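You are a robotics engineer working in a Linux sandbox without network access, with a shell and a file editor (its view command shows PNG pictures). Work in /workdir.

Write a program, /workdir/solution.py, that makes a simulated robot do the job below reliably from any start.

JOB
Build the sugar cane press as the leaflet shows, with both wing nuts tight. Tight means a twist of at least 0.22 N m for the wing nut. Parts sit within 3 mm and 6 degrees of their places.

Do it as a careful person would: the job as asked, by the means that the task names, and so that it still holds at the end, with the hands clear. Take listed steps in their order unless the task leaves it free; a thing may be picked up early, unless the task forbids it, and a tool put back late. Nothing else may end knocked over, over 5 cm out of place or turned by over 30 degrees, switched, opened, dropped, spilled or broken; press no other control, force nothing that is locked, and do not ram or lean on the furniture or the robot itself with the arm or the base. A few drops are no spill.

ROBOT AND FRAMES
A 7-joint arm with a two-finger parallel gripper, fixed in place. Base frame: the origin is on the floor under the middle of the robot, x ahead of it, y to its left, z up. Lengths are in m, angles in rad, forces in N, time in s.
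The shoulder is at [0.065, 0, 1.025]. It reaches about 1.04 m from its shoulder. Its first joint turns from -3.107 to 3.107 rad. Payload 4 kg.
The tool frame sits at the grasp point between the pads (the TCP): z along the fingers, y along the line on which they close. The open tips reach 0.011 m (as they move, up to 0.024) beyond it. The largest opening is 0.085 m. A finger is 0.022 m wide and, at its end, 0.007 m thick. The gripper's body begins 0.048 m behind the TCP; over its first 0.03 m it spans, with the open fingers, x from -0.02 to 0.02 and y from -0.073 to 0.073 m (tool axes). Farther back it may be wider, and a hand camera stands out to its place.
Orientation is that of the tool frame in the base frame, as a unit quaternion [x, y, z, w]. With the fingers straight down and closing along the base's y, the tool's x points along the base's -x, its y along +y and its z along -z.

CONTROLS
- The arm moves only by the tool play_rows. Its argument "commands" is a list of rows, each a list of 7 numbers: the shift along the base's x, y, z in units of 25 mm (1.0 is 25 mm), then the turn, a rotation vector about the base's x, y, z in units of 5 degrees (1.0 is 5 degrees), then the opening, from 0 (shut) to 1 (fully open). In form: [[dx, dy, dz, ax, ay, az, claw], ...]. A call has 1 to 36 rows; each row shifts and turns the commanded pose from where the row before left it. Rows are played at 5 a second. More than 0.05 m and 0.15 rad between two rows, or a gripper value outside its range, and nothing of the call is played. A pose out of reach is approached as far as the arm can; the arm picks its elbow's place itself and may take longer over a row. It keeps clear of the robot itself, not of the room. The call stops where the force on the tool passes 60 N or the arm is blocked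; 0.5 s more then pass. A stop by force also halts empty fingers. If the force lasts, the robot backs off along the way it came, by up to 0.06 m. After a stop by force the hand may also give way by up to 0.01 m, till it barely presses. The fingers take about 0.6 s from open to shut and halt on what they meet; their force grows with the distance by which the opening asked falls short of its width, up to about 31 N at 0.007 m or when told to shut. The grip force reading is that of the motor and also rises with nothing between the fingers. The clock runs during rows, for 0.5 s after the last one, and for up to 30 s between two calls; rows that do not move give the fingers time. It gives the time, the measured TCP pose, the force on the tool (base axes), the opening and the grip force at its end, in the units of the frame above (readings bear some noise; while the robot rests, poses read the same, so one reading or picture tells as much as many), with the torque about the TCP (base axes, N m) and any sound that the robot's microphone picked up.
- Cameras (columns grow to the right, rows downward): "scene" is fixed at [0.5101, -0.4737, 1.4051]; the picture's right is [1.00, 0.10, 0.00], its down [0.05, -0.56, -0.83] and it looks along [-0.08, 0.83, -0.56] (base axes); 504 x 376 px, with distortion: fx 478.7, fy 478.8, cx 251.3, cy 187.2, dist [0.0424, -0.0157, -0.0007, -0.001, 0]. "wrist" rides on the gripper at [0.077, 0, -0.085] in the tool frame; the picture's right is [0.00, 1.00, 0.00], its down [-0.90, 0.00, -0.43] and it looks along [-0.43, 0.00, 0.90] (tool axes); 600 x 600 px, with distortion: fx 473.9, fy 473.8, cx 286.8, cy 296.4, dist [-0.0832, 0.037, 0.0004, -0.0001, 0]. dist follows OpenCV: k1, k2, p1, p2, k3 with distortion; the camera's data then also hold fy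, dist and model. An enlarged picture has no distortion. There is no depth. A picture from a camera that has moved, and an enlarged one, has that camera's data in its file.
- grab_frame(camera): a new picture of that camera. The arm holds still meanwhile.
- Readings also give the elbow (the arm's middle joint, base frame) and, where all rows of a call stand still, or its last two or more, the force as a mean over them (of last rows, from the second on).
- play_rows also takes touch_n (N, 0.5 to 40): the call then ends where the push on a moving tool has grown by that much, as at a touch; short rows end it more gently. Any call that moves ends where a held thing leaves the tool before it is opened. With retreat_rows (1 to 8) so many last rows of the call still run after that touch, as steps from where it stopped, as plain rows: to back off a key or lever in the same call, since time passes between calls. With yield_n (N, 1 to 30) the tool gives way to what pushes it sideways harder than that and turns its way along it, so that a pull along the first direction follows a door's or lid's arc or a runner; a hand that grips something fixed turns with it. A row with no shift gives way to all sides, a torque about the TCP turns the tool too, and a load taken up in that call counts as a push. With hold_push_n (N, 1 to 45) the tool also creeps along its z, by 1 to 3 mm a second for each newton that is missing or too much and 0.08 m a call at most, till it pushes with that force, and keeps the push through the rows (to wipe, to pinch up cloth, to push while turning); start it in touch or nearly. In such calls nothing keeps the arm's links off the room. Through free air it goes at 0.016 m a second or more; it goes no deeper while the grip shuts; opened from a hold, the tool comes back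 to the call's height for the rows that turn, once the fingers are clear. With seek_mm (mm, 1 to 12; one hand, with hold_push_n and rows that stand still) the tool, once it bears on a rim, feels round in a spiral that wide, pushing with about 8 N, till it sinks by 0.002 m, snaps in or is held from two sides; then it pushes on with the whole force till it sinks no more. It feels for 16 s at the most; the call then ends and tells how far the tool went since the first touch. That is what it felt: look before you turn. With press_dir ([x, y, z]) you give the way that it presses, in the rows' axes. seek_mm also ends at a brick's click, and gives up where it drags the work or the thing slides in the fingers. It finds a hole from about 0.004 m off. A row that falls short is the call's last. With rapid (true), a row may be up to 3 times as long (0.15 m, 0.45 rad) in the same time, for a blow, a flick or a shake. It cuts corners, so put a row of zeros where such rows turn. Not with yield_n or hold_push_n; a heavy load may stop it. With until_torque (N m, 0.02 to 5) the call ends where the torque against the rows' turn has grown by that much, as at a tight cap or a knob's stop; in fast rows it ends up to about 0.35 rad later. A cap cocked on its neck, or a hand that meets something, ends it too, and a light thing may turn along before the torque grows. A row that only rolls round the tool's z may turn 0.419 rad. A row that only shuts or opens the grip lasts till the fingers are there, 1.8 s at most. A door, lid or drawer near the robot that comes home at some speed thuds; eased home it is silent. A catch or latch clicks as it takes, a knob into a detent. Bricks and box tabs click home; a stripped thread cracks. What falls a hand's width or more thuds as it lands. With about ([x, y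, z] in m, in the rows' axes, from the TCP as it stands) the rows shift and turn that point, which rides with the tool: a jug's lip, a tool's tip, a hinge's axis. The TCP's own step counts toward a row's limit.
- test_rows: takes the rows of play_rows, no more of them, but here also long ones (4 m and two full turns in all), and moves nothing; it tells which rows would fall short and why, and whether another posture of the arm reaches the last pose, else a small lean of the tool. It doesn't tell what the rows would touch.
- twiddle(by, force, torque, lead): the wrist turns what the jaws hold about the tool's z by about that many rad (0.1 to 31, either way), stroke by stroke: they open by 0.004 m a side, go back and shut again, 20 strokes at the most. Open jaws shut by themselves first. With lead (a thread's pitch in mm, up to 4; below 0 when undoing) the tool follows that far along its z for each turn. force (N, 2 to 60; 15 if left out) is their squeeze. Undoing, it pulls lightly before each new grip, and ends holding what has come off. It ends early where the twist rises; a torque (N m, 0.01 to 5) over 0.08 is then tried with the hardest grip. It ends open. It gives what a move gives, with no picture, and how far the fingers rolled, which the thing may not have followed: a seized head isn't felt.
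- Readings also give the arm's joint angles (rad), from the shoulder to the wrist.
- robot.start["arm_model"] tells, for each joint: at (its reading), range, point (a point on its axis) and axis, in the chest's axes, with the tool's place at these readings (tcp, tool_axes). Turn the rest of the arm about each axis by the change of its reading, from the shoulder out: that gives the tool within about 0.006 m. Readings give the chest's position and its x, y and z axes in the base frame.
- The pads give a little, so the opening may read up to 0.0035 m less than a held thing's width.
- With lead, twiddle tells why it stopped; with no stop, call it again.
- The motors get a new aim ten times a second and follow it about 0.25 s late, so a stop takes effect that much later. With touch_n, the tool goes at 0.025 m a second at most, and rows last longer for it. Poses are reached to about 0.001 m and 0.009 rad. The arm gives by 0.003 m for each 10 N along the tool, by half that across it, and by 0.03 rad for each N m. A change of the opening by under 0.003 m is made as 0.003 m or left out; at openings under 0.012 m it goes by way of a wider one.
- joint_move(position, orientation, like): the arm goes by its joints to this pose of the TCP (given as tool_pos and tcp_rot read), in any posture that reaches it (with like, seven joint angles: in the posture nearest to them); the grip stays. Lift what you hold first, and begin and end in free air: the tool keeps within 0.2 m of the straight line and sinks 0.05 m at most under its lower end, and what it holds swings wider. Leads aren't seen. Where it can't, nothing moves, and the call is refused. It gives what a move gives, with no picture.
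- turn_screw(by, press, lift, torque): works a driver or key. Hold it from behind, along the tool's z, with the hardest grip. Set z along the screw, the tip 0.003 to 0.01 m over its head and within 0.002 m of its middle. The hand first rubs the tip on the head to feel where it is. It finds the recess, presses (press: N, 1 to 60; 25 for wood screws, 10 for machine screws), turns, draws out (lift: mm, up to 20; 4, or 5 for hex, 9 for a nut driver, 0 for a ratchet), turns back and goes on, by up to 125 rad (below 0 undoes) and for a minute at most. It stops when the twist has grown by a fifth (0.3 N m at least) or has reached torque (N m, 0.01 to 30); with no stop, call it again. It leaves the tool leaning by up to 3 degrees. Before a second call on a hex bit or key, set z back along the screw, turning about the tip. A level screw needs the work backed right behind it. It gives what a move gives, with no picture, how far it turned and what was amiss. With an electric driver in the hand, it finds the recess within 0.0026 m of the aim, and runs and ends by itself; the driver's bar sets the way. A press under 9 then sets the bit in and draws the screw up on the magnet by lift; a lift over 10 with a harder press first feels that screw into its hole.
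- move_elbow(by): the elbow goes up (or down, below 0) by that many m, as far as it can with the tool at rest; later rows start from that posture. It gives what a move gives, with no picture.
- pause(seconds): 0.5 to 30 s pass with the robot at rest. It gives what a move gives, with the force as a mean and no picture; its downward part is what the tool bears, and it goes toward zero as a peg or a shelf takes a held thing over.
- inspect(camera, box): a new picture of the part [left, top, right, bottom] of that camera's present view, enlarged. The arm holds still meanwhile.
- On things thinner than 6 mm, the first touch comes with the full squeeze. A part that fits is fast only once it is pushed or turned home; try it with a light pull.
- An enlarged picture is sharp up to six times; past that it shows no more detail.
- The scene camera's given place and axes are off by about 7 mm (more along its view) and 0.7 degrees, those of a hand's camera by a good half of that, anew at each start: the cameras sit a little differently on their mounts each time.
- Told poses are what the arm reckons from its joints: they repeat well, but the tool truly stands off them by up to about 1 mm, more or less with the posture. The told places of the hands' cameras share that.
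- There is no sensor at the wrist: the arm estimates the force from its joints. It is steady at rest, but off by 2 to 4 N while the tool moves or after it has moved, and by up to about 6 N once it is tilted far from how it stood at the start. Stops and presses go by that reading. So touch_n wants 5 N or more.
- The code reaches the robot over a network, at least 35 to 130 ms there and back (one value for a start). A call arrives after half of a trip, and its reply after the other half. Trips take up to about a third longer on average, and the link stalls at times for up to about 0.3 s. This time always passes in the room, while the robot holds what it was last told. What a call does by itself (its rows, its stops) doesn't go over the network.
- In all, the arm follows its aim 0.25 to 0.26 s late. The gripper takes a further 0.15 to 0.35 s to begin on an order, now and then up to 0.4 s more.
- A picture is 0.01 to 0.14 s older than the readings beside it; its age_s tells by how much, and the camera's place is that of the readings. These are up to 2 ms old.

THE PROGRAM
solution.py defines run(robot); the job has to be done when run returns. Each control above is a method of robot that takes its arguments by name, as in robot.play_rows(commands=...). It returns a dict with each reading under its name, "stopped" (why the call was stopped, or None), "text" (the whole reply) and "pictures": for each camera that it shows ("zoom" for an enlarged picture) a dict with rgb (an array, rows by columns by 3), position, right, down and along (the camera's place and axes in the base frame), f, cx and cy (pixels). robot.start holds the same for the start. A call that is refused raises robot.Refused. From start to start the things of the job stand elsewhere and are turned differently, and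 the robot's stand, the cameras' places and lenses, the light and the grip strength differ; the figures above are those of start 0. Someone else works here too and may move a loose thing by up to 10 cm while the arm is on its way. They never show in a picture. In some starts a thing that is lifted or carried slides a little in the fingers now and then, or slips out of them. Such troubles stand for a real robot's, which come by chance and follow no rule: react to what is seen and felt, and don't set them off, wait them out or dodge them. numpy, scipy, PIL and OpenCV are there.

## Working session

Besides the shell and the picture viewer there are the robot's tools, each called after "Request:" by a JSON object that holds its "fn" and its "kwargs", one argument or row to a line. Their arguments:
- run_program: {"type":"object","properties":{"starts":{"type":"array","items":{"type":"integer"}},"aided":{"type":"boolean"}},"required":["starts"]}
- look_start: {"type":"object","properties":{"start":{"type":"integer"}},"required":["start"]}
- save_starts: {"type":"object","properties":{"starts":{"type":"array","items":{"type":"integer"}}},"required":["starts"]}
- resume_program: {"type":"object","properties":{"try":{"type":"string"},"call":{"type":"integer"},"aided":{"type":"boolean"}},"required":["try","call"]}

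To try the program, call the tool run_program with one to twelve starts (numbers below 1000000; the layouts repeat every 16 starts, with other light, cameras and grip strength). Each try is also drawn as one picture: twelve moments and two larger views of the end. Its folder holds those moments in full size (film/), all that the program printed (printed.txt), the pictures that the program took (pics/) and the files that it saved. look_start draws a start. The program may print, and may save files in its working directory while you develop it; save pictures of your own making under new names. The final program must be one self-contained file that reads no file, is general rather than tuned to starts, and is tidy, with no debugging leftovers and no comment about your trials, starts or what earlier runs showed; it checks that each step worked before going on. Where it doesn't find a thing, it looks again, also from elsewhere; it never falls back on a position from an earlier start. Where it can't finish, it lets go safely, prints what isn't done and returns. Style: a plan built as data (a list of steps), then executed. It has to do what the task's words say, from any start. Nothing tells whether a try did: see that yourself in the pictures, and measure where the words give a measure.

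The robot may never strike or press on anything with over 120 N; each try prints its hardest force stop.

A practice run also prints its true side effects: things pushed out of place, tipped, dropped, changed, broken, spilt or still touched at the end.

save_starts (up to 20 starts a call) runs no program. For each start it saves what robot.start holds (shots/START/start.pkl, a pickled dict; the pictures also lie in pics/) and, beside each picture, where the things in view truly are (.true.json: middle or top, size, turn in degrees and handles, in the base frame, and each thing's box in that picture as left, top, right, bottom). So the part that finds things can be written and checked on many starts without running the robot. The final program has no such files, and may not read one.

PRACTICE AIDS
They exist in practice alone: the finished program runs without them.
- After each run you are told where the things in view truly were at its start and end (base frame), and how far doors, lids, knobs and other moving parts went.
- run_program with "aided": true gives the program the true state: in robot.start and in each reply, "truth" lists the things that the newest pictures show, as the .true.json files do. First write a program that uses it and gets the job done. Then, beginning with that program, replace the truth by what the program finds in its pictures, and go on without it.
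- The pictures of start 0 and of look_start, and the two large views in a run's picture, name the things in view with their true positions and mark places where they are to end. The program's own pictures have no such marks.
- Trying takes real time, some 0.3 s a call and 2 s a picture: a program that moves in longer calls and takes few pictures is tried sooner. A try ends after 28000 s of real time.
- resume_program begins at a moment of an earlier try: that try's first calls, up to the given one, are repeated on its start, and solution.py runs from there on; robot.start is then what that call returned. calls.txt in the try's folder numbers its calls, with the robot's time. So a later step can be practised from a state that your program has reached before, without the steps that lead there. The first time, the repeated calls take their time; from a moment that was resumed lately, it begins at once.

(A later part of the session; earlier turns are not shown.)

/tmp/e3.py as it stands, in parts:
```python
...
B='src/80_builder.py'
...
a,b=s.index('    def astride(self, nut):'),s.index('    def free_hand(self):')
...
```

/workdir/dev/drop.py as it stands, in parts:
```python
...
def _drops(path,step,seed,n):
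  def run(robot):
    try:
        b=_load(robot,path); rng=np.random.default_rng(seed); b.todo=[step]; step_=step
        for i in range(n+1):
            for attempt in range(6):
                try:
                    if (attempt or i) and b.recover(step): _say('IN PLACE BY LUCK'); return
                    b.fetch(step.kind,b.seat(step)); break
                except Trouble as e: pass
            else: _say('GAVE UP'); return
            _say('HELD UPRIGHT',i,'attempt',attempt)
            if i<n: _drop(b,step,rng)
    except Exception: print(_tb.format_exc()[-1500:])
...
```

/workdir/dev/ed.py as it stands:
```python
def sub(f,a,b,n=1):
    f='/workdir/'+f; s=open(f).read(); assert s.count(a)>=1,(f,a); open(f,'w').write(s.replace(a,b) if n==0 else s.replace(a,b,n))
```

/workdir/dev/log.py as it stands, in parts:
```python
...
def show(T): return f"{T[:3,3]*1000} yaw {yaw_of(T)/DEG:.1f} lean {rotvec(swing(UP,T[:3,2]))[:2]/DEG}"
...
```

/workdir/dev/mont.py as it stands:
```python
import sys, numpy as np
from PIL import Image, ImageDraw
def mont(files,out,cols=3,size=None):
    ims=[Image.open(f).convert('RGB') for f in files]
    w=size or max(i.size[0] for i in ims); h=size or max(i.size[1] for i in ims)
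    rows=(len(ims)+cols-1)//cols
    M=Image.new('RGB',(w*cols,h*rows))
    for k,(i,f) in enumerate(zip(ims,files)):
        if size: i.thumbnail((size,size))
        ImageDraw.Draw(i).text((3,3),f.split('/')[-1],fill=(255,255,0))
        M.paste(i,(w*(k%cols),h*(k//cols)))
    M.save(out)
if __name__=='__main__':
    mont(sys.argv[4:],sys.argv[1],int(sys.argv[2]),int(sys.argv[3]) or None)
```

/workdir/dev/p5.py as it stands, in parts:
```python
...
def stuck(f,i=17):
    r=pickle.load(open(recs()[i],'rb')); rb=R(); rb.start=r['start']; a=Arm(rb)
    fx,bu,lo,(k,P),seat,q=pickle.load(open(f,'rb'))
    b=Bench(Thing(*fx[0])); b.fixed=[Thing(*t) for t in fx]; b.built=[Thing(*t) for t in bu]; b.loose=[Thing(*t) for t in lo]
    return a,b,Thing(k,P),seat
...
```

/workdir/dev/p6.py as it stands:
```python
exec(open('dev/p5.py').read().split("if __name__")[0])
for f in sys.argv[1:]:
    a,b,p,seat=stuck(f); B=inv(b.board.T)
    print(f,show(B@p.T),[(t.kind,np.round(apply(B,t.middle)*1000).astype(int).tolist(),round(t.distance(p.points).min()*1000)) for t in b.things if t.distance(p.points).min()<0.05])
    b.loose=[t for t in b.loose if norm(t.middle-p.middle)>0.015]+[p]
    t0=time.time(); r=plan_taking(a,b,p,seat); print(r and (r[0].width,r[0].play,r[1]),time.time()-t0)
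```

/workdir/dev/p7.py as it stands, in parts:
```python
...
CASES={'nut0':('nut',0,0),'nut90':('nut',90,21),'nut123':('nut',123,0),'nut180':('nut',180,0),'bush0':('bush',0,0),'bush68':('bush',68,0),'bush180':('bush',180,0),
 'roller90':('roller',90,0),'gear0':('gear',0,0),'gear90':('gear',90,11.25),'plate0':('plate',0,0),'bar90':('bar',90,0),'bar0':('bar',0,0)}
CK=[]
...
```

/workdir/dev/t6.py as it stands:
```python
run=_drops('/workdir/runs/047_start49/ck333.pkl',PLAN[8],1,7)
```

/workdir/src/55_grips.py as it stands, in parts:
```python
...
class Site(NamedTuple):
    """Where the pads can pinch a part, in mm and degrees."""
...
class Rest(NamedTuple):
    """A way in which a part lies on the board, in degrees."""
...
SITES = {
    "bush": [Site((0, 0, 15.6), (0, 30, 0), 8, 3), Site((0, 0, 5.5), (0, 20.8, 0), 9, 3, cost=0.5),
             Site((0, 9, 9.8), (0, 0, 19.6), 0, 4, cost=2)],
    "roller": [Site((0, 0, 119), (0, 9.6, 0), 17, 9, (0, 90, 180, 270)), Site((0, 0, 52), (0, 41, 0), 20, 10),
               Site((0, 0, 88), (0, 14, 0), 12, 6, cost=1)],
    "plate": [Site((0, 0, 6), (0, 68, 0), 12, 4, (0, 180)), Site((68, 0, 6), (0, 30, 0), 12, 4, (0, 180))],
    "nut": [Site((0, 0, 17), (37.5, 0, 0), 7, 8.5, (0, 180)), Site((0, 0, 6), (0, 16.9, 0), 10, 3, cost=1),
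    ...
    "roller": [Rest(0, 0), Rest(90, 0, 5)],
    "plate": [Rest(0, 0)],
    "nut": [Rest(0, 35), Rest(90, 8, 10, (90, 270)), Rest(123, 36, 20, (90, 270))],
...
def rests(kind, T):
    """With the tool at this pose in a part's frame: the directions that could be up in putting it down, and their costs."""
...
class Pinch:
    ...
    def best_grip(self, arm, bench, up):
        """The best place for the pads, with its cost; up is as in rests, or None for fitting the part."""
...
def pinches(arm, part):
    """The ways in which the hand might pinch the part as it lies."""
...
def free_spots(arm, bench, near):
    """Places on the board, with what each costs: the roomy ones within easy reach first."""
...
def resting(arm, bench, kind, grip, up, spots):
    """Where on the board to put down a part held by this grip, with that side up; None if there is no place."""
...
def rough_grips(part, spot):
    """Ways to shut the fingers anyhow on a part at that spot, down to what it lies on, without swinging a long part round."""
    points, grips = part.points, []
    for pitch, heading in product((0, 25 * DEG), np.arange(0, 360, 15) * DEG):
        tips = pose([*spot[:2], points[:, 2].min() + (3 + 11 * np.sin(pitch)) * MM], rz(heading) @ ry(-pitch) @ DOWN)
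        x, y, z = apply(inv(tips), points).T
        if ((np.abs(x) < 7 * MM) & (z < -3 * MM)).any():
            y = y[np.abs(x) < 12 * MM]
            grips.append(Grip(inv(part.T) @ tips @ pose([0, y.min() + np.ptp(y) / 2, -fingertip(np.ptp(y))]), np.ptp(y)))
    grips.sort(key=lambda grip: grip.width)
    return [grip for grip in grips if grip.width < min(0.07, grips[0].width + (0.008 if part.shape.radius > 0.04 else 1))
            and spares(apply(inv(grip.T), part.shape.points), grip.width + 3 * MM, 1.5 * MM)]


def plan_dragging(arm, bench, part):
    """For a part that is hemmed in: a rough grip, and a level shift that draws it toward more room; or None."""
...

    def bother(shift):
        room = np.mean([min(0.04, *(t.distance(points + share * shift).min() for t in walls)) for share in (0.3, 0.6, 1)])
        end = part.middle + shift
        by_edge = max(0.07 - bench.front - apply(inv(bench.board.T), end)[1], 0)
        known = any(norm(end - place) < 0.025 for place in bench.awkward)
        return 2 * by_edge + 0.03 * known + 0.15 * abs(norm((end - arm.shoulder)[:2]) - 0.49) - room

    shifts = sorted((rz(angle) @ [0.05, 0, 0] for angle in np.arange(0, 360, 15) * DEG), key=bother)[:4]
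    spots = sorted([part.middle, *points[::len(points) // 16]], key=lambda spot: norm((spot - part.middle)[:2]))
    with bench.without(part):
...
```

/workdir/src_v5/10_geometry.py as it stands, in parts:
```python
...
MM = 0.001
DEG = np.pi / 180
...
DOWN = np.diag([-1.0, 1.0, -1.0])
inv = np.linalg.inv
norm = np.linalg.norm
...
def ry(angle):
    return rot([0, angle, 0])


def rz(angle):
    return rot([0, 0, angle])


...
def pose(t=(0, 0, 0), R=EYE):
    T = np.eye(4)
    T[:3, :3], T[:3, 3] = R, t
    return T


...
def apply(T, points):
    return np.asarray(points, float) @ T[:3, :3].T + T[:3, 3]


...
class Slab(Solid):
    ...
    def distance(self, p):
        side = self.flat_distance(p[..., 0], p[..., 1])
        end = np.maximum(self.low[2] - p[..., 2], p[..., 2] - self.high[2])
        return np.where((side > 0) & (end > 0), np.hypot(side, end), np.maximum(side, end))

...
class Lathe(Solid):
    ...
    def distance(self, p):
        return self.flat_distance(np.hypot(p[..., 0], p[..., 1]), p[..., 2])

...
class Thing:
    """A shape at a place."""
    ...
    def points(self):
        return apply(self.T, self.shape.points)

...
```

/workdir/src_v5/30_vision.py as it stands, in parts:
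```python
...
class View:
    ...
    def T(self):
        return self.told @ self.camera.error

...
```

```bash
cd /workdir/runs/064_start49 && grep -v "reach_round\|guarded\|call pause\|in place\|survey\|recover" printed.txt | head -48 | cut -c1-190; python3 ../../dev/mont.py /tmp/m.png 4 420 $(ls v*.jpg | grep "dropped\|study" | head -12)
```

```text
[413s c353]   study plate score 0.71 moved 1.8 tilt 0 [270.7 115.    8.8] yaw -0.2 lean [-0.   0.4]
[413s c353]   plan w68.0 play 6.0 lean 0 up None 0.1s
[426s c362]    load 0.48/0.54 gap 68.0 shift [-0.4  0.   0.7] turn [-0.5 -0.1 -0.1]
[426s c362] HELD UPRIGHT 0 attempt 0
[429s c363]    call play_rows stop:  F [1.1 0.5 0.2] gap 78.7 q3 0.26 ['heard: thud']
[431s c364] DROPPED at 8 [ 97.3  58.9 209.3] yaw 0.3 lean [-0.2  0.3]
[437s c371]    placed plate 0.15 fill 0.30 shown 0.93
[441s c374]   scan +plate[177, 69, 31]t13m0.52
[465s c391]   study plate score 0.69 moved 1.8 tilt 13 [175.9  70.   23.7] yaw -0.1 lean [-0.7 12.8]
[465s c391]   plan w68.0 play 6.0 lean 13 up None 0.1s
[476s c399]    load 0.54/0.55 gap 68.0 shift [-0.1  0.1  0.8] turn [ 0.8 -0.2 -0.2]
[481s c400] HELD UPRIGHT 1 attempt 0
[485s c402] DROPPED at 7 [ -0.3  44.8 207.6] yaw 0.0 lean [-0.1  0.4]
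[491s c409]    placed plate 0.14 fill 0.26 shown 0.94
[493s c412]   scan -gear[42, 169, 6]t1m0.53 +plate[29, 165, 21]t20m0.55
[510s c427]   scan +nut[-56, 376, 7]t126m0.22
[517s c431]   study plate score 0.71 moved 1.3 tilt 20 [ 29.  162.8  16.5] yaw 136.1 lean [-19.9   0. ]
[517s c431]   plan w68.0 play 6.0 lean 27 up 0 1.2s
[534s c441]    load 0.59/0.60 gap 68.0 shift [0.8 0.  0.1] turn [-0.7  0.1 -0.5]
[541s c445]    load 0.30/0.60 gap 68.0 shift [-3.   0.1  6.1] turn [-0.4 -0.1 -0. ]
[548s c450]   put [210.  19.  -0.] yaw 124.9 lean [-0.  0.]
[556s c459]   study plate score 0.71 moved 1.6 tilt 0 [211.5  19.2   0.3] yaw 125.0 lean [0.1 0.2]
[556s c459]   plan w68.0 play 6.0 lean 0 up None 0.1s
[568s c467]    load 0.49/0.49 gap 68.0 shift [ 0.5 -0.   0.1] turn [-0.1 -0.5  0.3]
[568s c467] HELD UPRIGHT 2 attempt 0
[570s c468]    call play_rows stop:  F [ 0.9  0.3 -0.7] gap 78.7 q3 0.21 ['heard: thud']
[572s c469] DROPPED at 8 [153.6  27.  208.4] yaw 89.9 lean [-0.3  0.1]
[584s c481]   scan +plate[179, 31, 13]t4m0.68 +gear[42, 176, 4]t27m0.53
[595s c489]   scan -nut[-56, 376, 7]t126m0.22
[605s c499]   scan +nut[140, 89, 15]t84m0.27
[611s c503]   study plate score 0.70 moved 0.4 tilt 3 [179.1  30.9   7.3] yaw 101.1 lean [-3.3 -0.2]
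[611s c503]   plan w68.0 play 6.0 lean 4 up 0 2.0s
[625s c512]    load 0.44/0.44 gap 68.0 shift [-0.4  0.   0.3] turn [-0.4 -1.2 -0.4]
[628s c514]    load 0.56/0.56 gap 68.0 shift [ 0.   0.  -0.1] turn [-0.2  0.4  0.1]
[635s c519]   put [250. -17.  -0.] yaw 104.9 lean [-0.  0.]
[638s c529]   scan -nut[140, 89, 15]t84m0.27
[646s c533]   study plate score 0.72 moved 0.7 tilt 0 [250.7 -17.    0.1] yaw 104.8 lean [0.1 0.3]
[646s c533]   plan w68.0 play 6.0 lean 0 up None 0.1s
[657s c541]    load 0.50/0.50 gap 68.0 shift [-0.1  0.1 -0.2] turn [-0.4 -0.3  0.1]
[657s c541] HELD UPRIGHT 3 attempt 0
[664s c543] DROPPED at 19 [  1.6  46.7 209.1] yaw 0.2 lean [-0.1 -0. ]
[672s c551]    placed plate 0.15 fill 0.24 shown 0.93
[676s c558]   scan +plate[31, 80, 124]t65m0.35
[696s c576]   scan -plate[31, 80, 124]t65m0.35 +plate[92, 116, 29]t50m0.56
[696s c576]    trouble: the plate is not where it was seen
[703s c582]   study plate score 0.71 moved 0.8 tilt 50 [ 90.7 112.1  25.9] yaw -2.2 lean [-50.    2.3]
[703s c582]    trouble: there is no way to take the plate
[741s c614]   study plate score 0.72 moved 0.6 tilt 50 [ 91.4 112.2  26.1] yaw -2.3 lean [-50.1   2. ]
```

View /tmp/m.png

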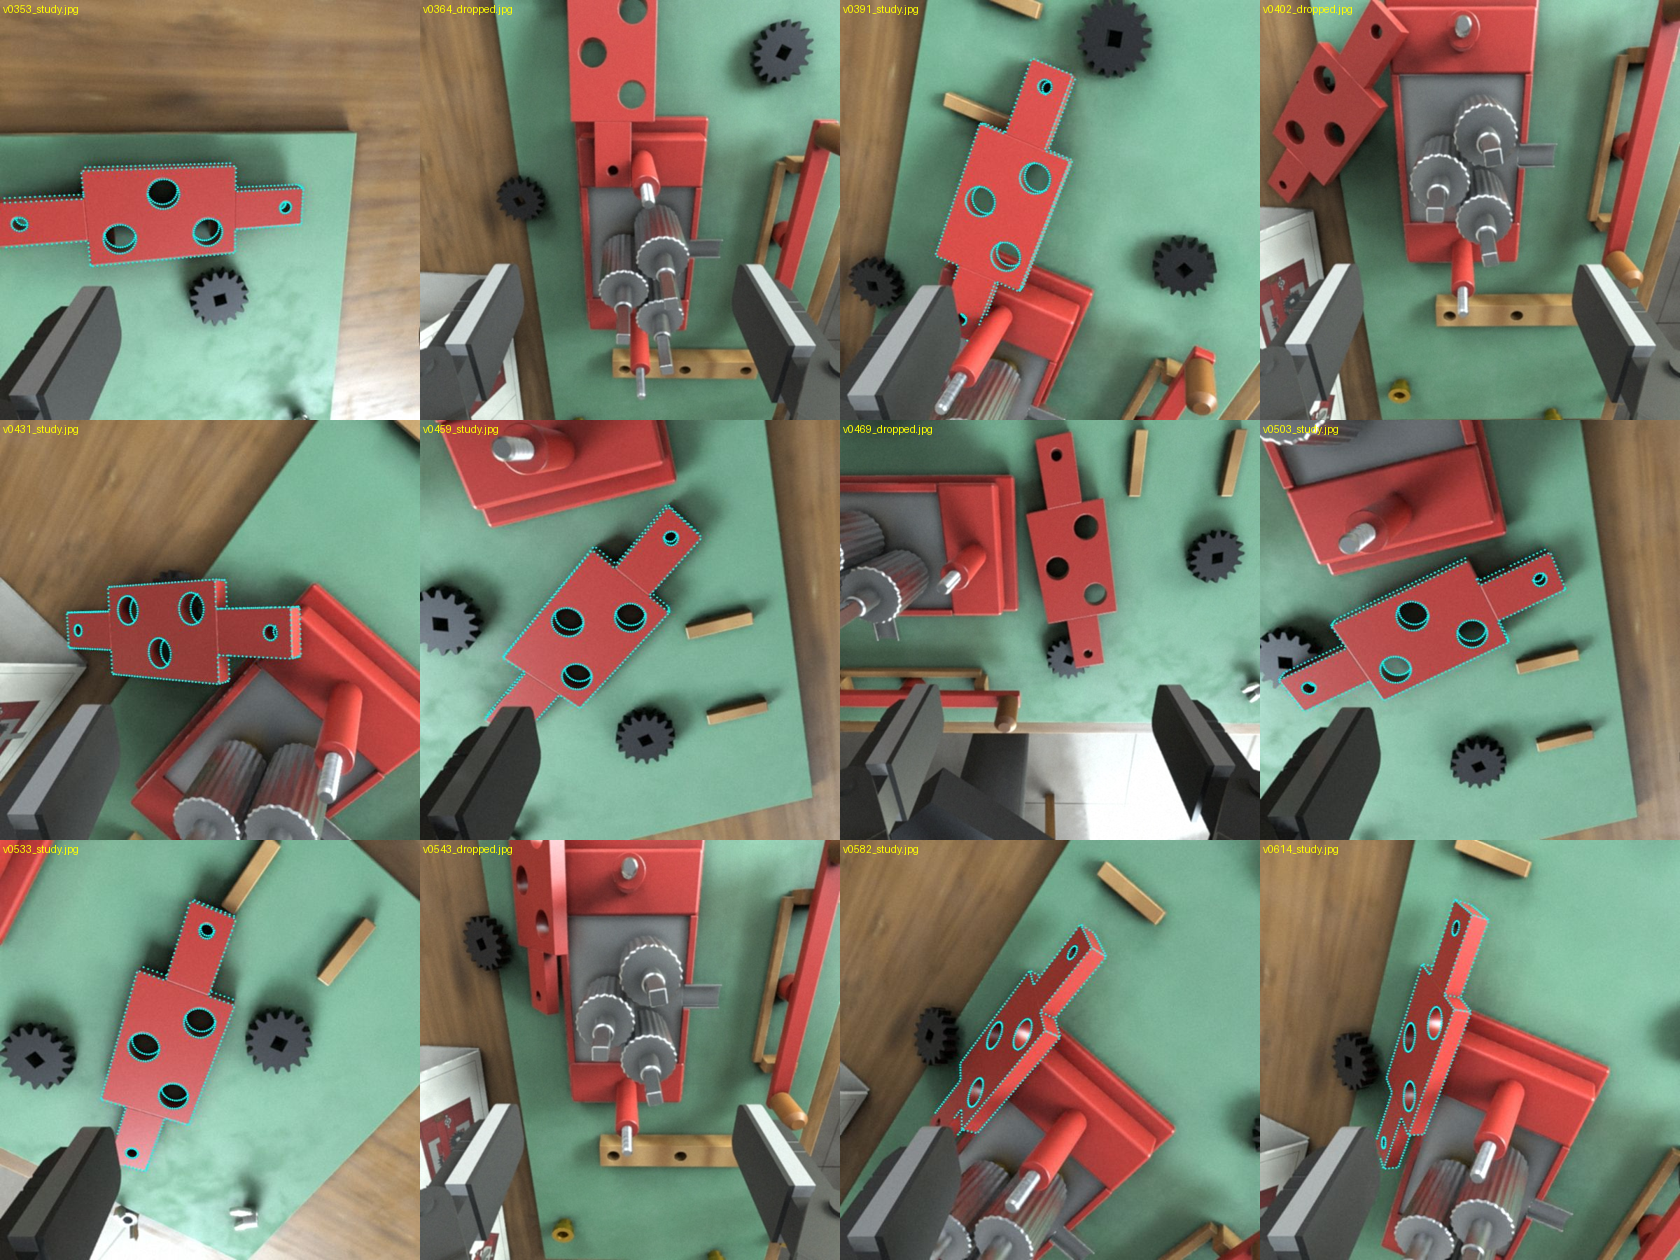

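```bash
cd /workdir && export OMP_NUM_THREADS=1 OPENBLAS_NUM_THREADS=1 && python3 - <<'EOF'
exec(open('/workdir/dev/ed.py').read())
sub('src/55_grips.py','''Site((68, 0, 6), (0, 30, 0), 12, 4, (0, 180))],''','''Site((68, 0, 6), (0, 30, 0), 12, 4, (0, 180)),
              *(Site((0, y, 6), (0, 0, 12), 0, 5, (0, 180), 2) for y in (29,)), Site((72, 0, 6), (0, 0, 12), 0, 5, (0, 180))],''')
sub('src/55_grips.py','''    "plate": [Rest(0, 0)],''','''    "plate": [Rest(0, 40)],''')
sub('src/55_grips.py','''        tips = pose([*spot[:2], points[:, 2].min() + (3 + 11 * np.sin(pitch)) * MM], rz(heading) @ ry(-pitch) @ DOWN)''',
'''        tips = pose([*spot[:2], low + 11 * MM * np.sin(pitch)], rz(heading) @ ry(-pitch) @ DOWN)''')
sub('src/55_grips.py','''    points, grips = part.points, []
''','''    points, grips = part.points, []
    low = max(points[:, 2].min() + 3 * MM, points[norm((points - spot)[:, :2], axis=1) < 0.025, 2].max() - 0.03)
''')
EOF
sed -n 1,25p dev/p5.py; cat >> dev/p6.py <<'EOF'
    t0=time.time(); d=plan_dragging(a,b,p); print('drag',d and (d[0].width,d[1]@b.board.T[:3,:3]),time.time()-t0)
EOF
python3 dev/p6.py runs/064_start49/stuck766.pkl runs/062_start49/stuck*.pkl
```

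```text
exec(open('dev/recl.py').read())
class R: Refused=Exception
def stuck(f,i=17):
    r=pickle.load(open(recs()[i],'rb')); rb=R(); rb.start=r['start']; a=Arm(rb)
    fx,bu,lo,(k,P),seat,q=pickle.load(open(f,'rb'))
    b=Bench(Thing(*fx[0])); b.fixed=[Thing(*t) for t in fx]; b.built=[Thing(*t) for t in bu]; b.loose=[Thing(*t) for t in lo]
    return a,b,Thing(k,P),seat
if __name__=='__main__':
  for i in (17,31):
    a,b,p,seat=stuck(f'dev/stuck{i}.pkl',i)
    print(i,show(inv(b.board.T)@p.T),'dist',norm((p.middle-a.shoulder)[:2]),[(t.kind,round(t.distance(p.points).min()*1000)) for t in b.things if t.distance(p.points).min()<0.06])
    for pi in pinches(a,p):
        if pi.fitting:
            T=p.T@pi.T; print(' fitting',pi.effort,a.joints(T),norm(a.wrist(T)),pi.best_grip(a,b,None)[0],[round(b.hand_room(shifted(T,UP*d*MM),g)*1000,1) for d in (0,2,4,6,8) for g in (0.0375,0.0435)])
runs/064_start49/stuck766.pkl [ 91.43 111.91  26.77] yaw -2.3 lean [-50.26   1.97] [('board', [0, 0, -6], 1), ('holders', [67, -1, 10], 7), ('base', [1, 36, 68], 1), ('bush', [0, 62, 32], 29), ('bush', [31, 30, 32], 50), ('roller', [0, 61, 88], 25), ('roller', [32, 30, 88], 42)]
None 1.4632511138916016
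drag (np.float64(0.054347183281875266), array([-0.0001, -0.05  ,  0.    ])) 0.3937833309173584
runs/062_start49/stuck1023.pkl [-199.2     3.94   20.75] yaw -0.1 lean [114.95   1.88] [('board', [0, 0, -6], -6), ('holders', [67, -1, 10], -9), ('base', [-1, 35, 68], -4)]
None 0.7183215618133545
drag None 0.5631964206695557
runs/062_start49/stuck992.pkl [-199.66    4.44   20.25] yaw -0.2 lean [115.21   1.82] [('board', [0, 0, -6], -6), ('holders', [67, -1, 10], -9), ('base', [-1, 35, 68], -3)]
None 0.748598575592041
drag None 0.5578389167785645
```

```bash
cd /workdir && export OMP_NUM_THREADS=1 OPENBLAS_NUM_THREADS=1 && cat > /tmp/d1.py <<'EOF'
exec(open('dev/p5.py').read().split("if __name__")[0])
a,b,p,seat=stuck(sys.argv[1]); B=inv(b.board.T); b.loose=[t for t in b.loose if norm(t.middle-p.middle)>0.015]
print('shoulder',apply(B,a.shoulder),[show(B@t.T) for t in b.fixed[2:]], 'dist', norm((p.middle-a.shoulder)[:2]))
pts=p.points[::3]
for ang in range(0,360,30):
    s=b.board.T[:3,:3]@rz(ang*DEG)@[0.05,0,0]; print(ang,[[ (t.kind,round(t.distance(pts+sh*s).min()*1000)) for t in b.things if t is not b.board and t.distance(pts+sh*s).min()<0.01] for sh in (0.3,0.6,1)])
st=Counter()
for pi in pinches(a,p):
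    k=SITES[p.kind].index(pi.site)
    if pi.effort==np.inf: st[k,'unreach']+=1; continue
    rs=list(rests(p.kind,pi.T))
    if not rs: st[k,'norest']+=1; continue
    g=[pi.best_grip(a,b,up)[1] for c,up in rs]
    if not any(g): st[k,'nogrip']+=1; continue
    ok=[resting(a,b,p.kind,gg,up,free_spots(a,b,p.middle)) is not None for gg,(c,up) in zip(g,rs) if gg]
    st[k,'ok' if any(ok) else 'noplace']+=1
print(sorted(st.items()))
EOF
python3 /tmp/d1.py runs/064_start49/stuck766.pkl
```

```text
shoulder [ 0.0631 -0.5579  0.2724] ['[-281.68  222.66  -12.  ] yaw -3.4 lean [-0.  0.]'] dist 0.6750181892657355
0 [[('board', 1), ('holders', 7), ('base', 3)], [('board', 1), ('holders', 7), ('base', 3)], [('board', 1), ('holders', -1), ('base', 3)]]
30 [[('board', 1), ('holders', 7), ('base', 7)], [('board', 1), ('holders', 8)], [('board', 1)]]
60 [[('board', 1), ('holders', 7)], [('board', 1)], [('board', 4)]]
90 [[('board', 1), ('holders', 8)], [('board', 1)], [('board', 9)]]
120 [[('board', 1), ('holders', 7)], [('board', 1)], [('board', 4)]]
150 [[('board', 1), ('holders', 10), ('base', 7)], [('board', 1)], [('board', 1)]]
180 [[('board', 1), ('base', 2)], [('board', 1), ('base', 2)], [('board', 1), ('base', 1)]]
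210 [[('board', 1), ('holders', 10), ('base', -2)], [('board', 1), ('base', -6), ('roller', 1)], [('board', 1), ('base', -7), ('bush', 0), ('roller', -8)]]
240 [[('board', 1), ('holders', 7), ('base', -3)], [('board', 1), ('base', -8), ('bush', 2), ('roller', 4)], [('board', 1), ('base', -10), ('bush', -2), ('bush', 10), ('roller', -4), ('roller', -1)]]
270 [[('board', 1), ('holders', 7), ('base', -2)], [('board', 1), ('base', -10), ('bush', 0), ('roller', 3)], [('board', 1), ('base', -11), ('bush', -2), ('bush', 7), ('roller', -3), ('roller', -4)]]
300 [[('board', 1), ('holders', 7), ('base', -4)], [('board', 1), ('base', -7), ('bush', 4), ('roller', 3)], [('board', 1), ('base', -10), ('bush', -2), ('roller', -3)]]
330 [[('board', 1), ('holders', 7), ('base', -1)], [('board', 1), ('holders', 7), ('base', -5)], [('board', 1), ('holders', 2), ('base', -6)]]
[((2, 'nogrip'), 60), ((3, 'nogrip'), 60)]
```

```bash
cd /workdir && export OMP_NUM_THREADS=1 OPENBLAS_NUM_THREADS=1 && python3 - <<'EOF'
exec(open('/workdir/dev/ed.py').read())
sub('src/55_grips.py','''Site((68, 0, 6), (0, 30, 0), 12, 4, (0, 180)),
              *(Site((0, y, 6), (0, 0, 12), 0, 5, (0, 180), 2) for y in (29,)), Site((72, 0, 6), (0, 0, 12), 0, 5, (0, 180))],''','''Site((68, 0, 6), (0, 30, 0), 12, 4, (0, 180))],''')
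sub('src/55_grips.py','''    "plate": [Rest(0, 40)],''','''    "plate": [Rest(0, 0)],''')
sub('src/55_grips.py','''    def bother(shift):
        room = np.mean([min(0.04, *(t.distance(points + share * shift).min() for t in walls)) for share in (0.3, 0.6, 1)])
        end = part.middle + shift
''','''    def rooms(shift):
        return [min(0.04, *(t.distance(points + share * shift).min() for t in walls)) for share in (0.3, 0.6, 1)]

    def bother(shift):
        end = part.middle + shift
''')
sub('src/55_grips.py','''- 0.49) - room

    shifts = sorted((rz(angle) @ [0.05, 0, 0] for angle in np.arange(0, 360, 15) * DEG), key=bother)[:4]
''','''- 0.49) - np.mean(rooms(shift))

    shifts = [rz(angle) @ [0.05, 0, 0] for angle in np.arange(0, 360, 15) * DEG]
    shifts = sorted((shift for shift in shifts if min(rooms(shift)) > min(0, *rooms(0)) - MM), key=bother)[:6]
''')
sub('dev/p5.py','b.fixed=[Thing(*t) for t in fx];','b.fixed=[b.board]+[Thing(*t) for t in fx[1:]];')
EOF
python3 dev/p6.py runs/064_start49/stuck766.pkl runs/062_start49/stuck992.pkl; sed -n '/^def rough_grips/,$p' src/55_grips.py
```

```text
runs/064_start49/stuck766.pkl [ 91.43 111.91  26.77] yaw -2.3 lean [-50.26   1.97] [('board', [0, 0, -6], 1), ('holders', [67, -1, 10], 7), ('base', [1, 36, 68], 1), ('bush', [0, 62, 32], 29), ('bush', [31, 30, 32], 50), ('roller', [0, 61, 88], 25), ('roller', [32, 30, 88], 42)]
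None 0.011039257049560547
drag (np.float64(0.05465707485890248), array([ 0.0001,  0.05  , -0.    ])) 0.6888992786407471
runs/062_start49/stuck992.pkl [-199.66    4.44   20.25] yaw -0.2 lean [115.21   1.82] [('board', [0, 0, -6], -6), ('holders', [67, -1, 10], -9), ('base', [-1, 35, 68], -3)]
None 0.8766381740570068
drag None 0.9309287071228027
def rough_grips(part, spot):
    """Ways to shut the fingers anyhow on a part at that spot, down to what it lies on, without swinging a long part round."""
    points, grips = part.points, []
    low = max(points[:, 2].min() + 3 * MM, points[norm((points - spot)[:, :2], axis=1) < 0.025, 2].max() - 0.03)
    for pitch, heading in product((0, 25 * DEG), np.arange(0, 360, 15) * DEG):
        tips = pose([*spot[:2], low + 11 * MM * np.sin(pitch)], rz(heading) @ ry(-pitch) @ DOWN)
        x, y, z = apply(inv(tips), points).T
        if ((np.abs(x) < 7 * MM) & (z < -3 * MM)).any():
            y = y[np.abs(x) < 12 * MM]
            grips.append(Grip(inv(part.T) @ tips @ pose([0, y.min() + np.ptp(y) / 2, -fingertip(np.ptp(y))]), np.ptp(y)))
    grips.sort(key=lambda grip: grip.width)
    return [grip for grip in grips if grip.width < min(0.07, grips[0].width + (0.008 if part.shape.radius > 0.04 else 1))
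            and spares(apply(inv(grip.T), part.shape.points), grip.width + 3 * MM, 1.5 * MM)]


def plan_dragging(arm, bench, part):
    """For a part that is hemmed in: a rough grip, and a level shift that draws it toward more room; or None."""
    points = part.points[::3]
    on_table = points[:, 2].min() < bench.top - BOARD_THICKNESS / 2
    walls = [t for t in bench.things if t is not part and (on_table or t is not bench.board)]

    def rooms(shift):
        return [min(0.04, *(t.distance(points + share * shift).min() for t in walls)) for share in (0.3, 0.6, 1)]

    def bother(shift):
        end = part.middle + shift
        by_edge = max(0.07 - bench.front - apply(inv(bench.board.T), end)[1], 0)
        known = any(norm(end - place) < 0.025 for place in bench.awkward)
        return 2 * by_edge + 0.03 * known + 0.15 * abs(norm((end - arm.shoulder)[:2]) - 0.49) - np.mean(rooms(shift))

    shifts = [rz(angle) @ [0.05, 0, 0] for angle in np.arange(0, 360, 15) * DEG]
    shifts = sorted((shift for shift in shifts if min(rooms(shift)) > min(0, *rooms(0)) - MM), key=bother)[:6]
    spots = sorted([part.middle, *points[::len(points) // 16]], key=lambda spot: norm((spot - part.middle)[:2]))
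    with bench.without(part):
        grips = (grip for spot in spots for grip in rough_grips(part, spot) if grip_room(arm, bench, part.T, grip) >= 0)
        return next(((grip, shift) for grip in grips for shift in shifts
                     if all(grip_room(arm, bench, shifted(part.T, share * shift), grip) >= 0 for share in (0.5, 1))), None)
```

```bash
cd /workdir && export OMP_NUM_THREADS=1 OPENBLAS_NUM_THREADS=1 && python3 - <<'EOF'
exec(open('/workdir/dev/ed.py').read())
sub('src/55_grips.py','''Site((68, 0, 6), (0, 30, 0), 12, 4, (0, 180))],''','''Site((68, 0, 6), (0, 30, 0), 12, 4, (0, 180)),
              Site((0, 29, 6), (0, 0, 12), 0, 7, (0, 180), 2)],''')
sub('src/55_grips.py','''    "plate": [Rest(0, 0)],''','''    "plate": [Rest(0, 40)],''')
sub('src/55_grips.py','''< 0.025, 2].max() - 0.03)''','''< 0.025, 2].max(initial=0) - 0.03)''')
EOF
sed -i "s/'plate0':('plate',0,0),/'plate0':('plate',0,0),'plate90':('plate',90,0),/; s/'bar90':('bar',90,0)/'bar90':('bar',93,0)/" dev/p7.py; python3 dev/p7.py 16 plate0 plate90 bar90 -v | cut -c1-200; ls runs/064_start49/rc*; echo "run=_drops('/workdir/runs/064_start49/rc582.pkl',PLAN[8],2,5)" > dev/t6.py; sed -i 's/if (attempt or i) and b.recover/if (attempt or i or "rc" in path) and b.recover/' dev/drop.py;  python3 dev/build.py dev/log.py dev/drop.py dev/t6.py
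```

```text
== plate0 Counter({True: 10, None: 5, False: 1})
    
    plate0 1 at [186, 53, 6] r0.57 near [('holders', 2), ('gear', 3), ('nut', 19)] ok
    plate0 2 at [322, 33, 6] r0.53 near [('holders', 6), ('gear', 5), ('gear', 28)] ok
    plate0 3 at [170, 207, -6] r0.67 near [] <w30 l0>0 t0 3s> ok
    
    plate0 5 at [261, 43, 6] r0.47 near [('holders', 17), ('gear', 23), ('nut', 10)] ok
    plate0 6 at [163, 64, 6] r0.58 near [('holders', 11), ('base', 24), ('gear', 20), ('nut', 16)] <w68 l0>0 t0 2s> ok
    plate0 7 at [170, 40, 6] r0.53 near [('holders', 5), ('base', 3)] <w30 l0>0 t0 3s> ok
    
    plate0 9 at [317, 211, -6] r0.78 near [] [t0 STUCK 1s]
    plate0 10 at [294, 26, 6] r0.52 near [('holders', 25), ('gear', 7), ('gear', 27), ('gear', 13)] ok
    plate0 11 at [253, 30, 6] r0.64 near [('holders', 29), ('gear', 12)] ok
== plate90 Counter({True: 16})
    plate90 0 at [133, 127, 34] r0.59 near [('holders', 4), ('base', 9)] <w12 l0>50 t40 1s> ok
    plate90 1 at [204, 75, 34] r0.60 near [('holders', 13), ('base', 28), ('gear', 7)] <w12 l0>50 t40 1s> <w68 l8>8 t0 2s> ok
    plate90 2 at [303, 28, 34] r0.52 near [('holders', 29), ('gear', 7), ('gear', 11)] <w12 l0>50 t40 1s> ok
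    plate90 3 at [262, 26, 34] r0.51 near [('holders', 11), ('gear', 11), ('gear', 4)] <w12 l0>50 t40 1s> ok
    plate90 4 at [293, 12, 34] r0.50 near [('gear', 7), ('gear', 5)] <w12 l8>50 t40 1s> ok
    plate90 5 at [194, 78, 34] r0.49 near [('holders', 5), ('base', 22), ('nut', 27)] <w12 l0>50 t40 1s> ok
    plate90 6 at [248, 83, 34] r0.61 near [('holders', 6)] <w12 l0>50 t40 1s> <w68 l8>8 t0 2s> ok
    plate90 7 at [210, 47, 34] r0.55 near [('holders', 7), ('gear', 7)] <w12 l0>50 t40 1s> ok
    plate90 8 at [255, 143, 34] r0.62 near [('holders', 7)] <w12 l0>50 t40 1s> ok
    plate90 9 at [317, 211, 22] r0.78 near [] (drag w21 [-44.  24.] 0s) (drag w21 [-50.  -1.] 1s) (drag w21 [-48. -14.] 1s) <w12 l10>56 t40 1s> ok
    plate90 10 at [276, 73, 34] r0.56 near [('holders', 16), ('gear', 16)] <w12 l0>50 t40 1s> ok
    plate90 11 at [179, 74, 34] r0.65 near [('holders', 20), ('base', 5)] <w12 l0>50 t40 1s> <w68 l0>0 t0 2s> ok
== bar90 Counter({True: 14, None: 2})
    bar90 0 at [38, -49, 12] r0.41 near [('holders', 2), ('base', 6)] <w10 l38>38 t92 3s> <w22 l45>45 t0 1s> ok
    bar90 1 at [14, -71, 12] r0.44 near [('holders', 14), ('base', 4)] <w10 l3>2 t92 2s> <w22 l29>58 t3 1s> ok
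    bar90 2 at [20, -58, 12] r0.40 near [('holders', 9), ('base', 3)] <w10 l23>23 t92 2s> <w22 l45>45 t0 1s> ok
    bar90 3 at [-7, -84, 12] r0.39 near [('holders', 9), ('base', 13)] <w22 l3>2 t92 4s> <w22 l38>52 t0 1s> ok
    bar90 4 at [-8, -93, 12] r0.38 near [('holders', 1), ('base', 21)] <w10 l3>2 t92 2s> <w22 l38>52 t0 1s> ok
    bar90 5 at [-40, -48, 12] r0.44 near [('holders', 7), ('base', 2)] <w10 l15>15 t92 2s> <w22 l38>52 t0 1s> ok
    bar90 6 at [7, -64, 12] r0.45 near [('holders', 9), ('base', 2)] <w10 l38>38 t92 2s> <w22 l38>52 t0 1s> ok
    bar90 7 at [-7, -76, 12] r0.39 near [('holders', 3), ('base', 4)] <w10 l8>8 t92 2s> <w22 l37>53 t0 1s> ok
    bar90 8 at [-51, -66, 12] r0.42 near [('holders', 2), ('base', 10)] <w10 l3>2 t92 1s> <w22 l38>52 t0 1s> ok
    bar90 9 at [-25, -54, 12] r0.46 near [('holders', 7), ('base', 1)] <w10 l23>23 t92 2s> <w22 l38>52 t0 1s> ok
    bar90 10 at [-5, -87, 12] r0.39 near [('holders', 6), ('base', 15)] <w10 l3>2 t92 3s> <w22 l38>52 t0 1s> ok
    
runs/064_start49/rc365.pkl
runs/064_start49/rc403.pkl
runs/064_start49/rc470.pkl
runs/064_start49/rc544.pkl
runs/064_start49/rc582.pkl
runs/064_start49/rc643.pkl
runs/064_start49/rc674.pkl
runs/064_start49/rc704.pkl
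runs/064_start49/rc735.pkl
2306 lines
```

Request:
{"fn": "resume_program", "kwargs": {
  "try": "064_start49",
  "call": 582
}}

```text
start 49: the program ran to its end; ended at 1676 s after 886 calls; force stops 0; side effects: tebu bridge was dropped, not set down; picture: runs/065_start49/film.png
truly, at the start (base frame, m): red press base middle [0.435, 0.463, 0.817], turned -45.0 degrees; brass bush middle [0.38, 0.638, 0.762], turned 31.0 degrees; brass bush middle [0.025, 0.569, 0.753], turned 81.0 degrees; fluted roller middle [0.168, 0.486, 0.816], turned 37.0 degrees; iron gear middle [0.484, 0.261, 0.758], turned -67.0 degrees; brass bush middle [0.054, 0.666, 0.762], turned -4.0 degrees; brass bush middle [0.185, 0.665, 0.762], turned 50.0 degrees; fluted roller middle [0.301, 0.458, 0.773], turned -132.0 degrees; iron gear middle [0.559, 0.529, 0.758], turned -22.0 degrees; brass bush middle [0.26, 0.776, 0.762], turned -76.0 degrees; brass bush middle [0.262, 0.673, 0.762], turned 160.0 degrees; fluted roller middle [0.203, 0.732, 0.816], turned 173.0 degrees; iron gear middle [0.657, 0.244, 0.758], turned 56.0 degrees; red top plate middle [0.682, 0.329, 0.766], turned -45.0 degrees; turning bar middle [0.329, 0.357, 0.787], turned -45.0 degrees; wing nut middle [0.605, 0.081, 0.76], turned -92.0 degrees
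truly, at the end (base frame, m): red press base middle [0.435, 0.463, 0.817], turned -45.0 degrees; brass bush middle [0.025, 0.569, 0.753], turned 81.0 degrees; fluted roller middle [0.452, 0.482, 0.84], turned 44.0 degrees; iron gear middle [0.484, 0.259, 0.758], turned -65.0 degrees; brass bush middle [0.054, 0.666, 0.762], turned -4.0 degrees; fluted roller middle [0.453, 0.438, 0.84], turned -124.0 degrees; iron gear middle [0.561, 0.239, 0.758], turned -120.0 degrees; brass bush middle [0.26, 0.776, 0.762], turned -76.0 degrees; fluted roller middle [0.409, 0.481, 0.84], turned 148.0 degrees; iron gear middle [0.658, 0.245, 0.758], turned 56.0 degrees; red top plate middle [0.446, 0.335, 0.778], turned -2.0 degrees; turning bar middle [0.206, 0.618, 0.787], turned 60.0 degrees; wing nut middle [0.605, 0.082, 0.76], turned -92.0 degrees; wing nut middle [0.501, 0.091, 0.751], turned 102.0 degrees; green work board middle [0.41, 0.438, 0.756], turned -45.0 degrees; bar rest middle [0.321, 0.36, 0.762], turned -50.0 degrees
9]    guarded6 free left [-1.   0.4  2.8] F [-0.9  1.2  1.2]
[1357s c1082]   put [-270.  -17.    0.] yaw -75.1 lean [-0.  0.]
[1357s c1082]   MAKE ROOM True
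[1363s c1096]   scan -plate[114, -60, 32]t36m0.42
[1363s c1096]    trouble: the plate is not where it was seen
[1363s c1096] !! recover
[1373s c1102]    in place: None
[1393s c1129]   scan +plate[99, -48, 24]t38m0.32
[1403s c1134]    call pause stop:  F [-0.1  0.4  0.5] gap 85.1 q3 0.02 
[1403s c1142]   scan -plate[99, -48, 24]t38m0.32
[1425s c1171]    call pause stop:  F [-1.4  0.9 -0.7] gap 85.1 q3 -0.16 
[1429s c1177]    trouble: the robot refused to joint_move (it found no way there; nothing moved)
[1438s c1181]    trouble: the robot refused to joint_move (it found no way there; nothing moved)
[1445s c1196]   scan +plate[108, -45, 19]t38m0.49
[1445s c1196] survey {'bush': 3, 'gear': 3, 'nut': 2, 'bar': 1, 'plate': 1}
[1456s c1213]   scan +nut[34, -118, 17]t96m0.32
[1468s c1217]   study plate score 0.73 moved 10.6 tilt 38 [ 97.2 -44.9  19.7] yaw -137.2 lean [28.4 25.9]
[1468s c1217]    trouble: there is no way to take the plate
[1468s c1217] !! recover
[1475s c1224]    placed plate 0.13 fill 0.21 shown 0.93
[1475s c1224]    in place: None
[1478s c1241]   scan +nut[61, -39, 8]t93m0.30
[1495s c1254]   scan -nut[61, -39, 8]t93m0.30
[1518s c1274]    trouble: what looked like a nut is none
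[1518s c1274] survey {'bush': 3, 'gear': 3, 'nut': 2, 'bar': 1, 'plate': 1}
[1530s c1291]    trouble: what looked like a plate is none
[1530s c1291] !! recover
[1537s c1297]    placed plate 0.15 fill 0.28 shown 0.94
[1537s c1297]    in place: None
[1542s c1305]   scan +plate[99, -48, 26]t38m0.51
[1566s c1328]    call pause stop:  F [1.  1.6 0.6] gap 85.1 q3 0.03 
[1566s c1336] survey {'bush': 3, 'gear': 3, 'nut': 2, 'bar': 1, 'plate': 1}
[1580s c1350]    trouble: what looked like a plate is none
[1580s c1350] !! recover
[1586s c1356]    placed plate 0.16 fill 0.26 shown 0.93
[1586s c1356]    in place: None
[1614s c1387]    call pause stop:  F [0.2 1.2 2.2] gap 85.1 q3 0.03 
[1639s c1427]    trouble: the robot refused to joint_move (it found no way there; nothing moved)
[1648s c1431]    trouble: the robot refused to joint_move (it found no way there; nothing moved)
[1655s c1445]   scan +plate[107, -45, 19]t38m0.50
[1655s c1445] survey {'bush': 3, 'gear': 3, 'nut': 2, 'bar': 1, 'plate': 1}
[1668s c1468]   scan -plate[107, -45, 19]t38m0.50
[1668s c1468]    trouble: the plate is not where it was seen
[1668s c1468] GAVE UP
```

```bash
cd /workdir/runs/065_start49 && grep -v "reach_round\|guarded\|call pause\|in place\|survey\|recover\|placed" printed.txt | head -75 | cut -c1-170; python3 ../../dev/mont.py /tmp/m.png 4 420 $(ls v*.jpg | grep "dropped\|study" | tail -14 | head -12)
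```

```text
[742s c614]   study plate score 0.74 moved 19.7 tilt 44 [ 71.8 116.3  22.5] yaw 0.0 lean [-43.8   0.3]
[742s c614]    trouble: there is no way to take the plate
[779s c645]   study plate score 0.75 moved 0.6 tilt 44 [ 72.  116.7  23.1] yaw -0.0 lean [-43.9   0.1]
[785s c651]   study gear score 0.63 moved 2.5 tilt 27 [ 39.9 172.7  -1.1] yaw -160.8 lean [-26.6   0.5]
[785s c651]   plan w48.1 play 6.0 lean 13 up 20 3.2s
[799s c659]    load 0.69/0.69 gap 48.0 shift [-0.3 -0.   0.3] turn [-0.2 -0.  -0.1]
[806s c662]    load 0.73/0.73 gap 48.0 shift [-0.1  0.   0.1] turn [-0.   0.1 -0. ]
[814s c668]   put [248.1 -34.3  -0. ] yaw 104.9 lean [-0.  0.]
[814s c668]   MAKE ROOM True
[820s c674]   study plate score 0.71 moved 1.0 tilt 44 [ 72.  116.1  24. ] yaw -0.0 lean [-44.1   0.1]
[820s c674]   MAKE ROOM False
[820s c674]   DRAG plan (34, array([-25. ,  43.3,   0. ]))
[835s c683]    SHORT [-1.3  0.  -3.3] [ 0.4  1.3 -0.2  0.4 -0.3  1.4 -1.5]
[840s c687]   scan -plate[49, 160, 31]t44m0.56 +plate[61, 225, -6]t1m0.70
[840s c687]    trouble: the plate is not where it was seen
[870s c713]   study plate score 0.73 moved 0.7 tilt 0 [ 60.9 224.7 -11.2] yaw 161.1 lean [-0.5  0.1]
[870s c713]    trouble: there is no way to take the plate
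[904s c739]   study plate score 0.71 moved 0.8 tilt 1 [ 60.2 224.9 -11.6] yaw 161.1 lean [-0.4  0.4]
[904s c739]   MAKE ROOM False
[904s c739]   DRAG plan None
[904s c739]    trouble: there is no way to take the plate
[937s c763]   study plate score 0.73 moved 0.8 tilt 0 [ 60.8 224.8 -11.1] yaw 161.1 lean [-0.3 -0.1]
[937s c763]   plan w30.0 play 3.0 lean 16 up 17 1.7s
[961s c777]    load 0.32/0.54 gap 30.1 shift [-2.3 -0.2  6. ] turn [-4.1 -4.8 -1.4]
[965s c778]    call play_rows stop: stopped in row 5: the held thing left the tool; the commanded pose is now the measured one F [-1.1  0.8  0.1] gap 0.0 q3 -0.10 
[965s c778]    trouble: the hand was stopped on its way
[965s c778]    trouble: the plate is not in the fingers
[965s c778]    LOST gap 0.0 for 30.0
[975s c789]   scan +plate[129, 167, 6]t2m0.66
[996s c806]   study plate score 0.72 moved 0.7 tilt 0 [130.  167.5  -0.1] yaw 173.5 lean [ 0.4 -0.1]
[996s c806]   plan w68.0 play 6.0 lean 8 up 0 2.0s
[1009s c814]    load 0.55/0.55 gap 68.0 shift [-0.2 -0.2 -0.2] turn [0.4 0.5 0.1]
[1016s c817]    load 0.51/0.51 gap 68.0 shift [0.3 0.2 0. ] turn [-0.  -0.1  0. ]
[1023s c822]   put [330. -53.  -0.] yaw 44.9 lean [-0.  0.]
[1033s c834]   study plate score 0.65 moved 0.2 tilt 1 [330.2 -53.   -0.2] yaw 44.7 lean [-0.6 -0.6]
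[1033s c834]   plan w68.0 play 6.0 lean 1 up None 0.0s
[1043s c842]    load 0.51/0.52 gap 68.0 shift [-0.   0.2 -0.1] turn [ 0.3 -0.2 -0.1]
[1043s c842] HELD UPRIGHT 0 attempt 5
[1046s c843]    call play_rows stop:  F [-1.6  0.7  0.5] gap 78.7 q3 0.15 ['heard: thud']
[1049s c844] DROPPED at 6 [232.1 -23.  208.6] yaw 31.2 lean [-0.1  0.1]
[1062s c855]   scan +plate[342, -73, 4]t4m0.65
[1084s c870]   study plate score 0.70 moved 3.2 tilt 1 [341.4 -72.8   0.6] yaw 38.1 lean [-0.5 -0.4]
[1084s c870]   plan w68.0 play 3.0 lean 8 up 0 3.4s
[1102s c881]    load 0.54/0.53 gap 68.0 shift [-0.1  0.1  0.1] turn [ 0.1 -0.2 -0. ]
[1105s c883]    load 0.56/0.50 gap 68.0 shift [ 0.1 -0.1  0. ] turn [0.5 0.3 0.2]
[1112s c888]   put [390. -35.  -0.] yaw 24.9 lean [-0.  0.]
[1121s c897]   study plate score 0.70 moved 0.2 tilt 0 [389.9 -34.8  -0. ] yaw 24.7 lean [-0.1 -0. ]
[1121s c897]   plan w68.0 play 6.0 lean 0 up None 0.1s
[1132s c905]    load 0.53/0.55 gap 68.0 shift [-0.   0.   0.1] turn [ 0.5 -0.  -0.1]
[1132s c905] HELD UPRIGHT 1 attempt 0
[1135s c906]    call play_rows stop:  F [-0.4  0.3  0.7] gap 78.7 q3 -0.13 ['heard: thud']
[1138s c907] DROPPED at 8 [227.2  -1.  208. ] yaw 14.4 lean [0.3 0.2]
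[1150s c919]   scan -gear[248, -34, 6]t0m1.00 +plate[302, -30, 15]t5m0.69
[1174s c938]   study plate score 0.70 moved 0.7 tilt 5 [300.7 -30.6   9.1] yaw 19.0 lean [-1.1  4.9]
[1174s c938]   plan w68.0 play 6.0 lean 5 up None 0.1s
[1185s c946]    load 0.58/0.58 gap 68.0 shift [-0.8 -0.   0.2] turn [ 0.9 -0.1 -0.1]
[1185s c946] HELD UPRIGHT 2 attempt 0
[1191s c948] DROPPED at 12 [  0.9  45.8 209.4] yaw 0.3 lean [ 0.6 -0.2]
[1200s c959]   scan +plate[105, -83, 18]t0m0.26 +gear[248, -34, 6]t1m0.43
[1222s c975]   study plate score 0.70 moved 30.7 tilt 10 [118.9 -57.5  18.4] yaw -128.5 lean [-5.5  8.5]
[1229s c982]   study plate score 0.70 moved 0.5 tilt 10 [119.1 -57.7  18.8] yaw -128.6 lean [-5.3  8.4]
[1229s c982]   plan w68.0 play 6.0 lean 10 up None 0.1s
[1240s c990]    load 0.50/0.50 gap 68.0 shift [-0.3  0.3  0.5] turn [ 0.2 -0.1 -0. ]
[1240s c990] HELD UPRIGHT 3 attempt 0
[1242s c991]    call play_rows stop:  F [-1.7  0.4  0.3] gap 78.7 q3 -0.44 ['heard: thud']
[1244s c992] DROPPED at 7 [ 93.5 -36.6 209.6] yaw -99.9 lean [-4.3  7.4]
[1255s c1002]   scan +plate[115, -60, 32]t36m0.55
[1264s c1011]   scan -bar[0, -115, 35]t0m0.56
[1272s c1017]   scan +bar[4, -123, 35]t0m0.53
[1278s c1021]   study plate score 0.79 moved 1.1 tilt 36 [111.2 -59.2  28.2] yaw -122.7 lean [10.9 34.5]
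[1278s c1021]    trouble: there is no way to take the plate
[1315s c1053]   study plate score 0.77 moved 0.7 tilt 36 [110.8 -59.   27.6] yaw -122.7 lean [10.8 34.4]
[1325s c1063]   study bar score 0.53 moved 1.2 tilt 0 [   4.4 -122.6    1.3] yaw 170.2 lean [-0.3  0.1]
[1325s c1063]   plan w18.0 play 6.0 lean 0 up 0 1.8s
[1339s c1072]    load 0.22/0.22 gap 17.9 shift [-0.   0.1  0.5] turn [ 0.2  0.  -0. ]
```

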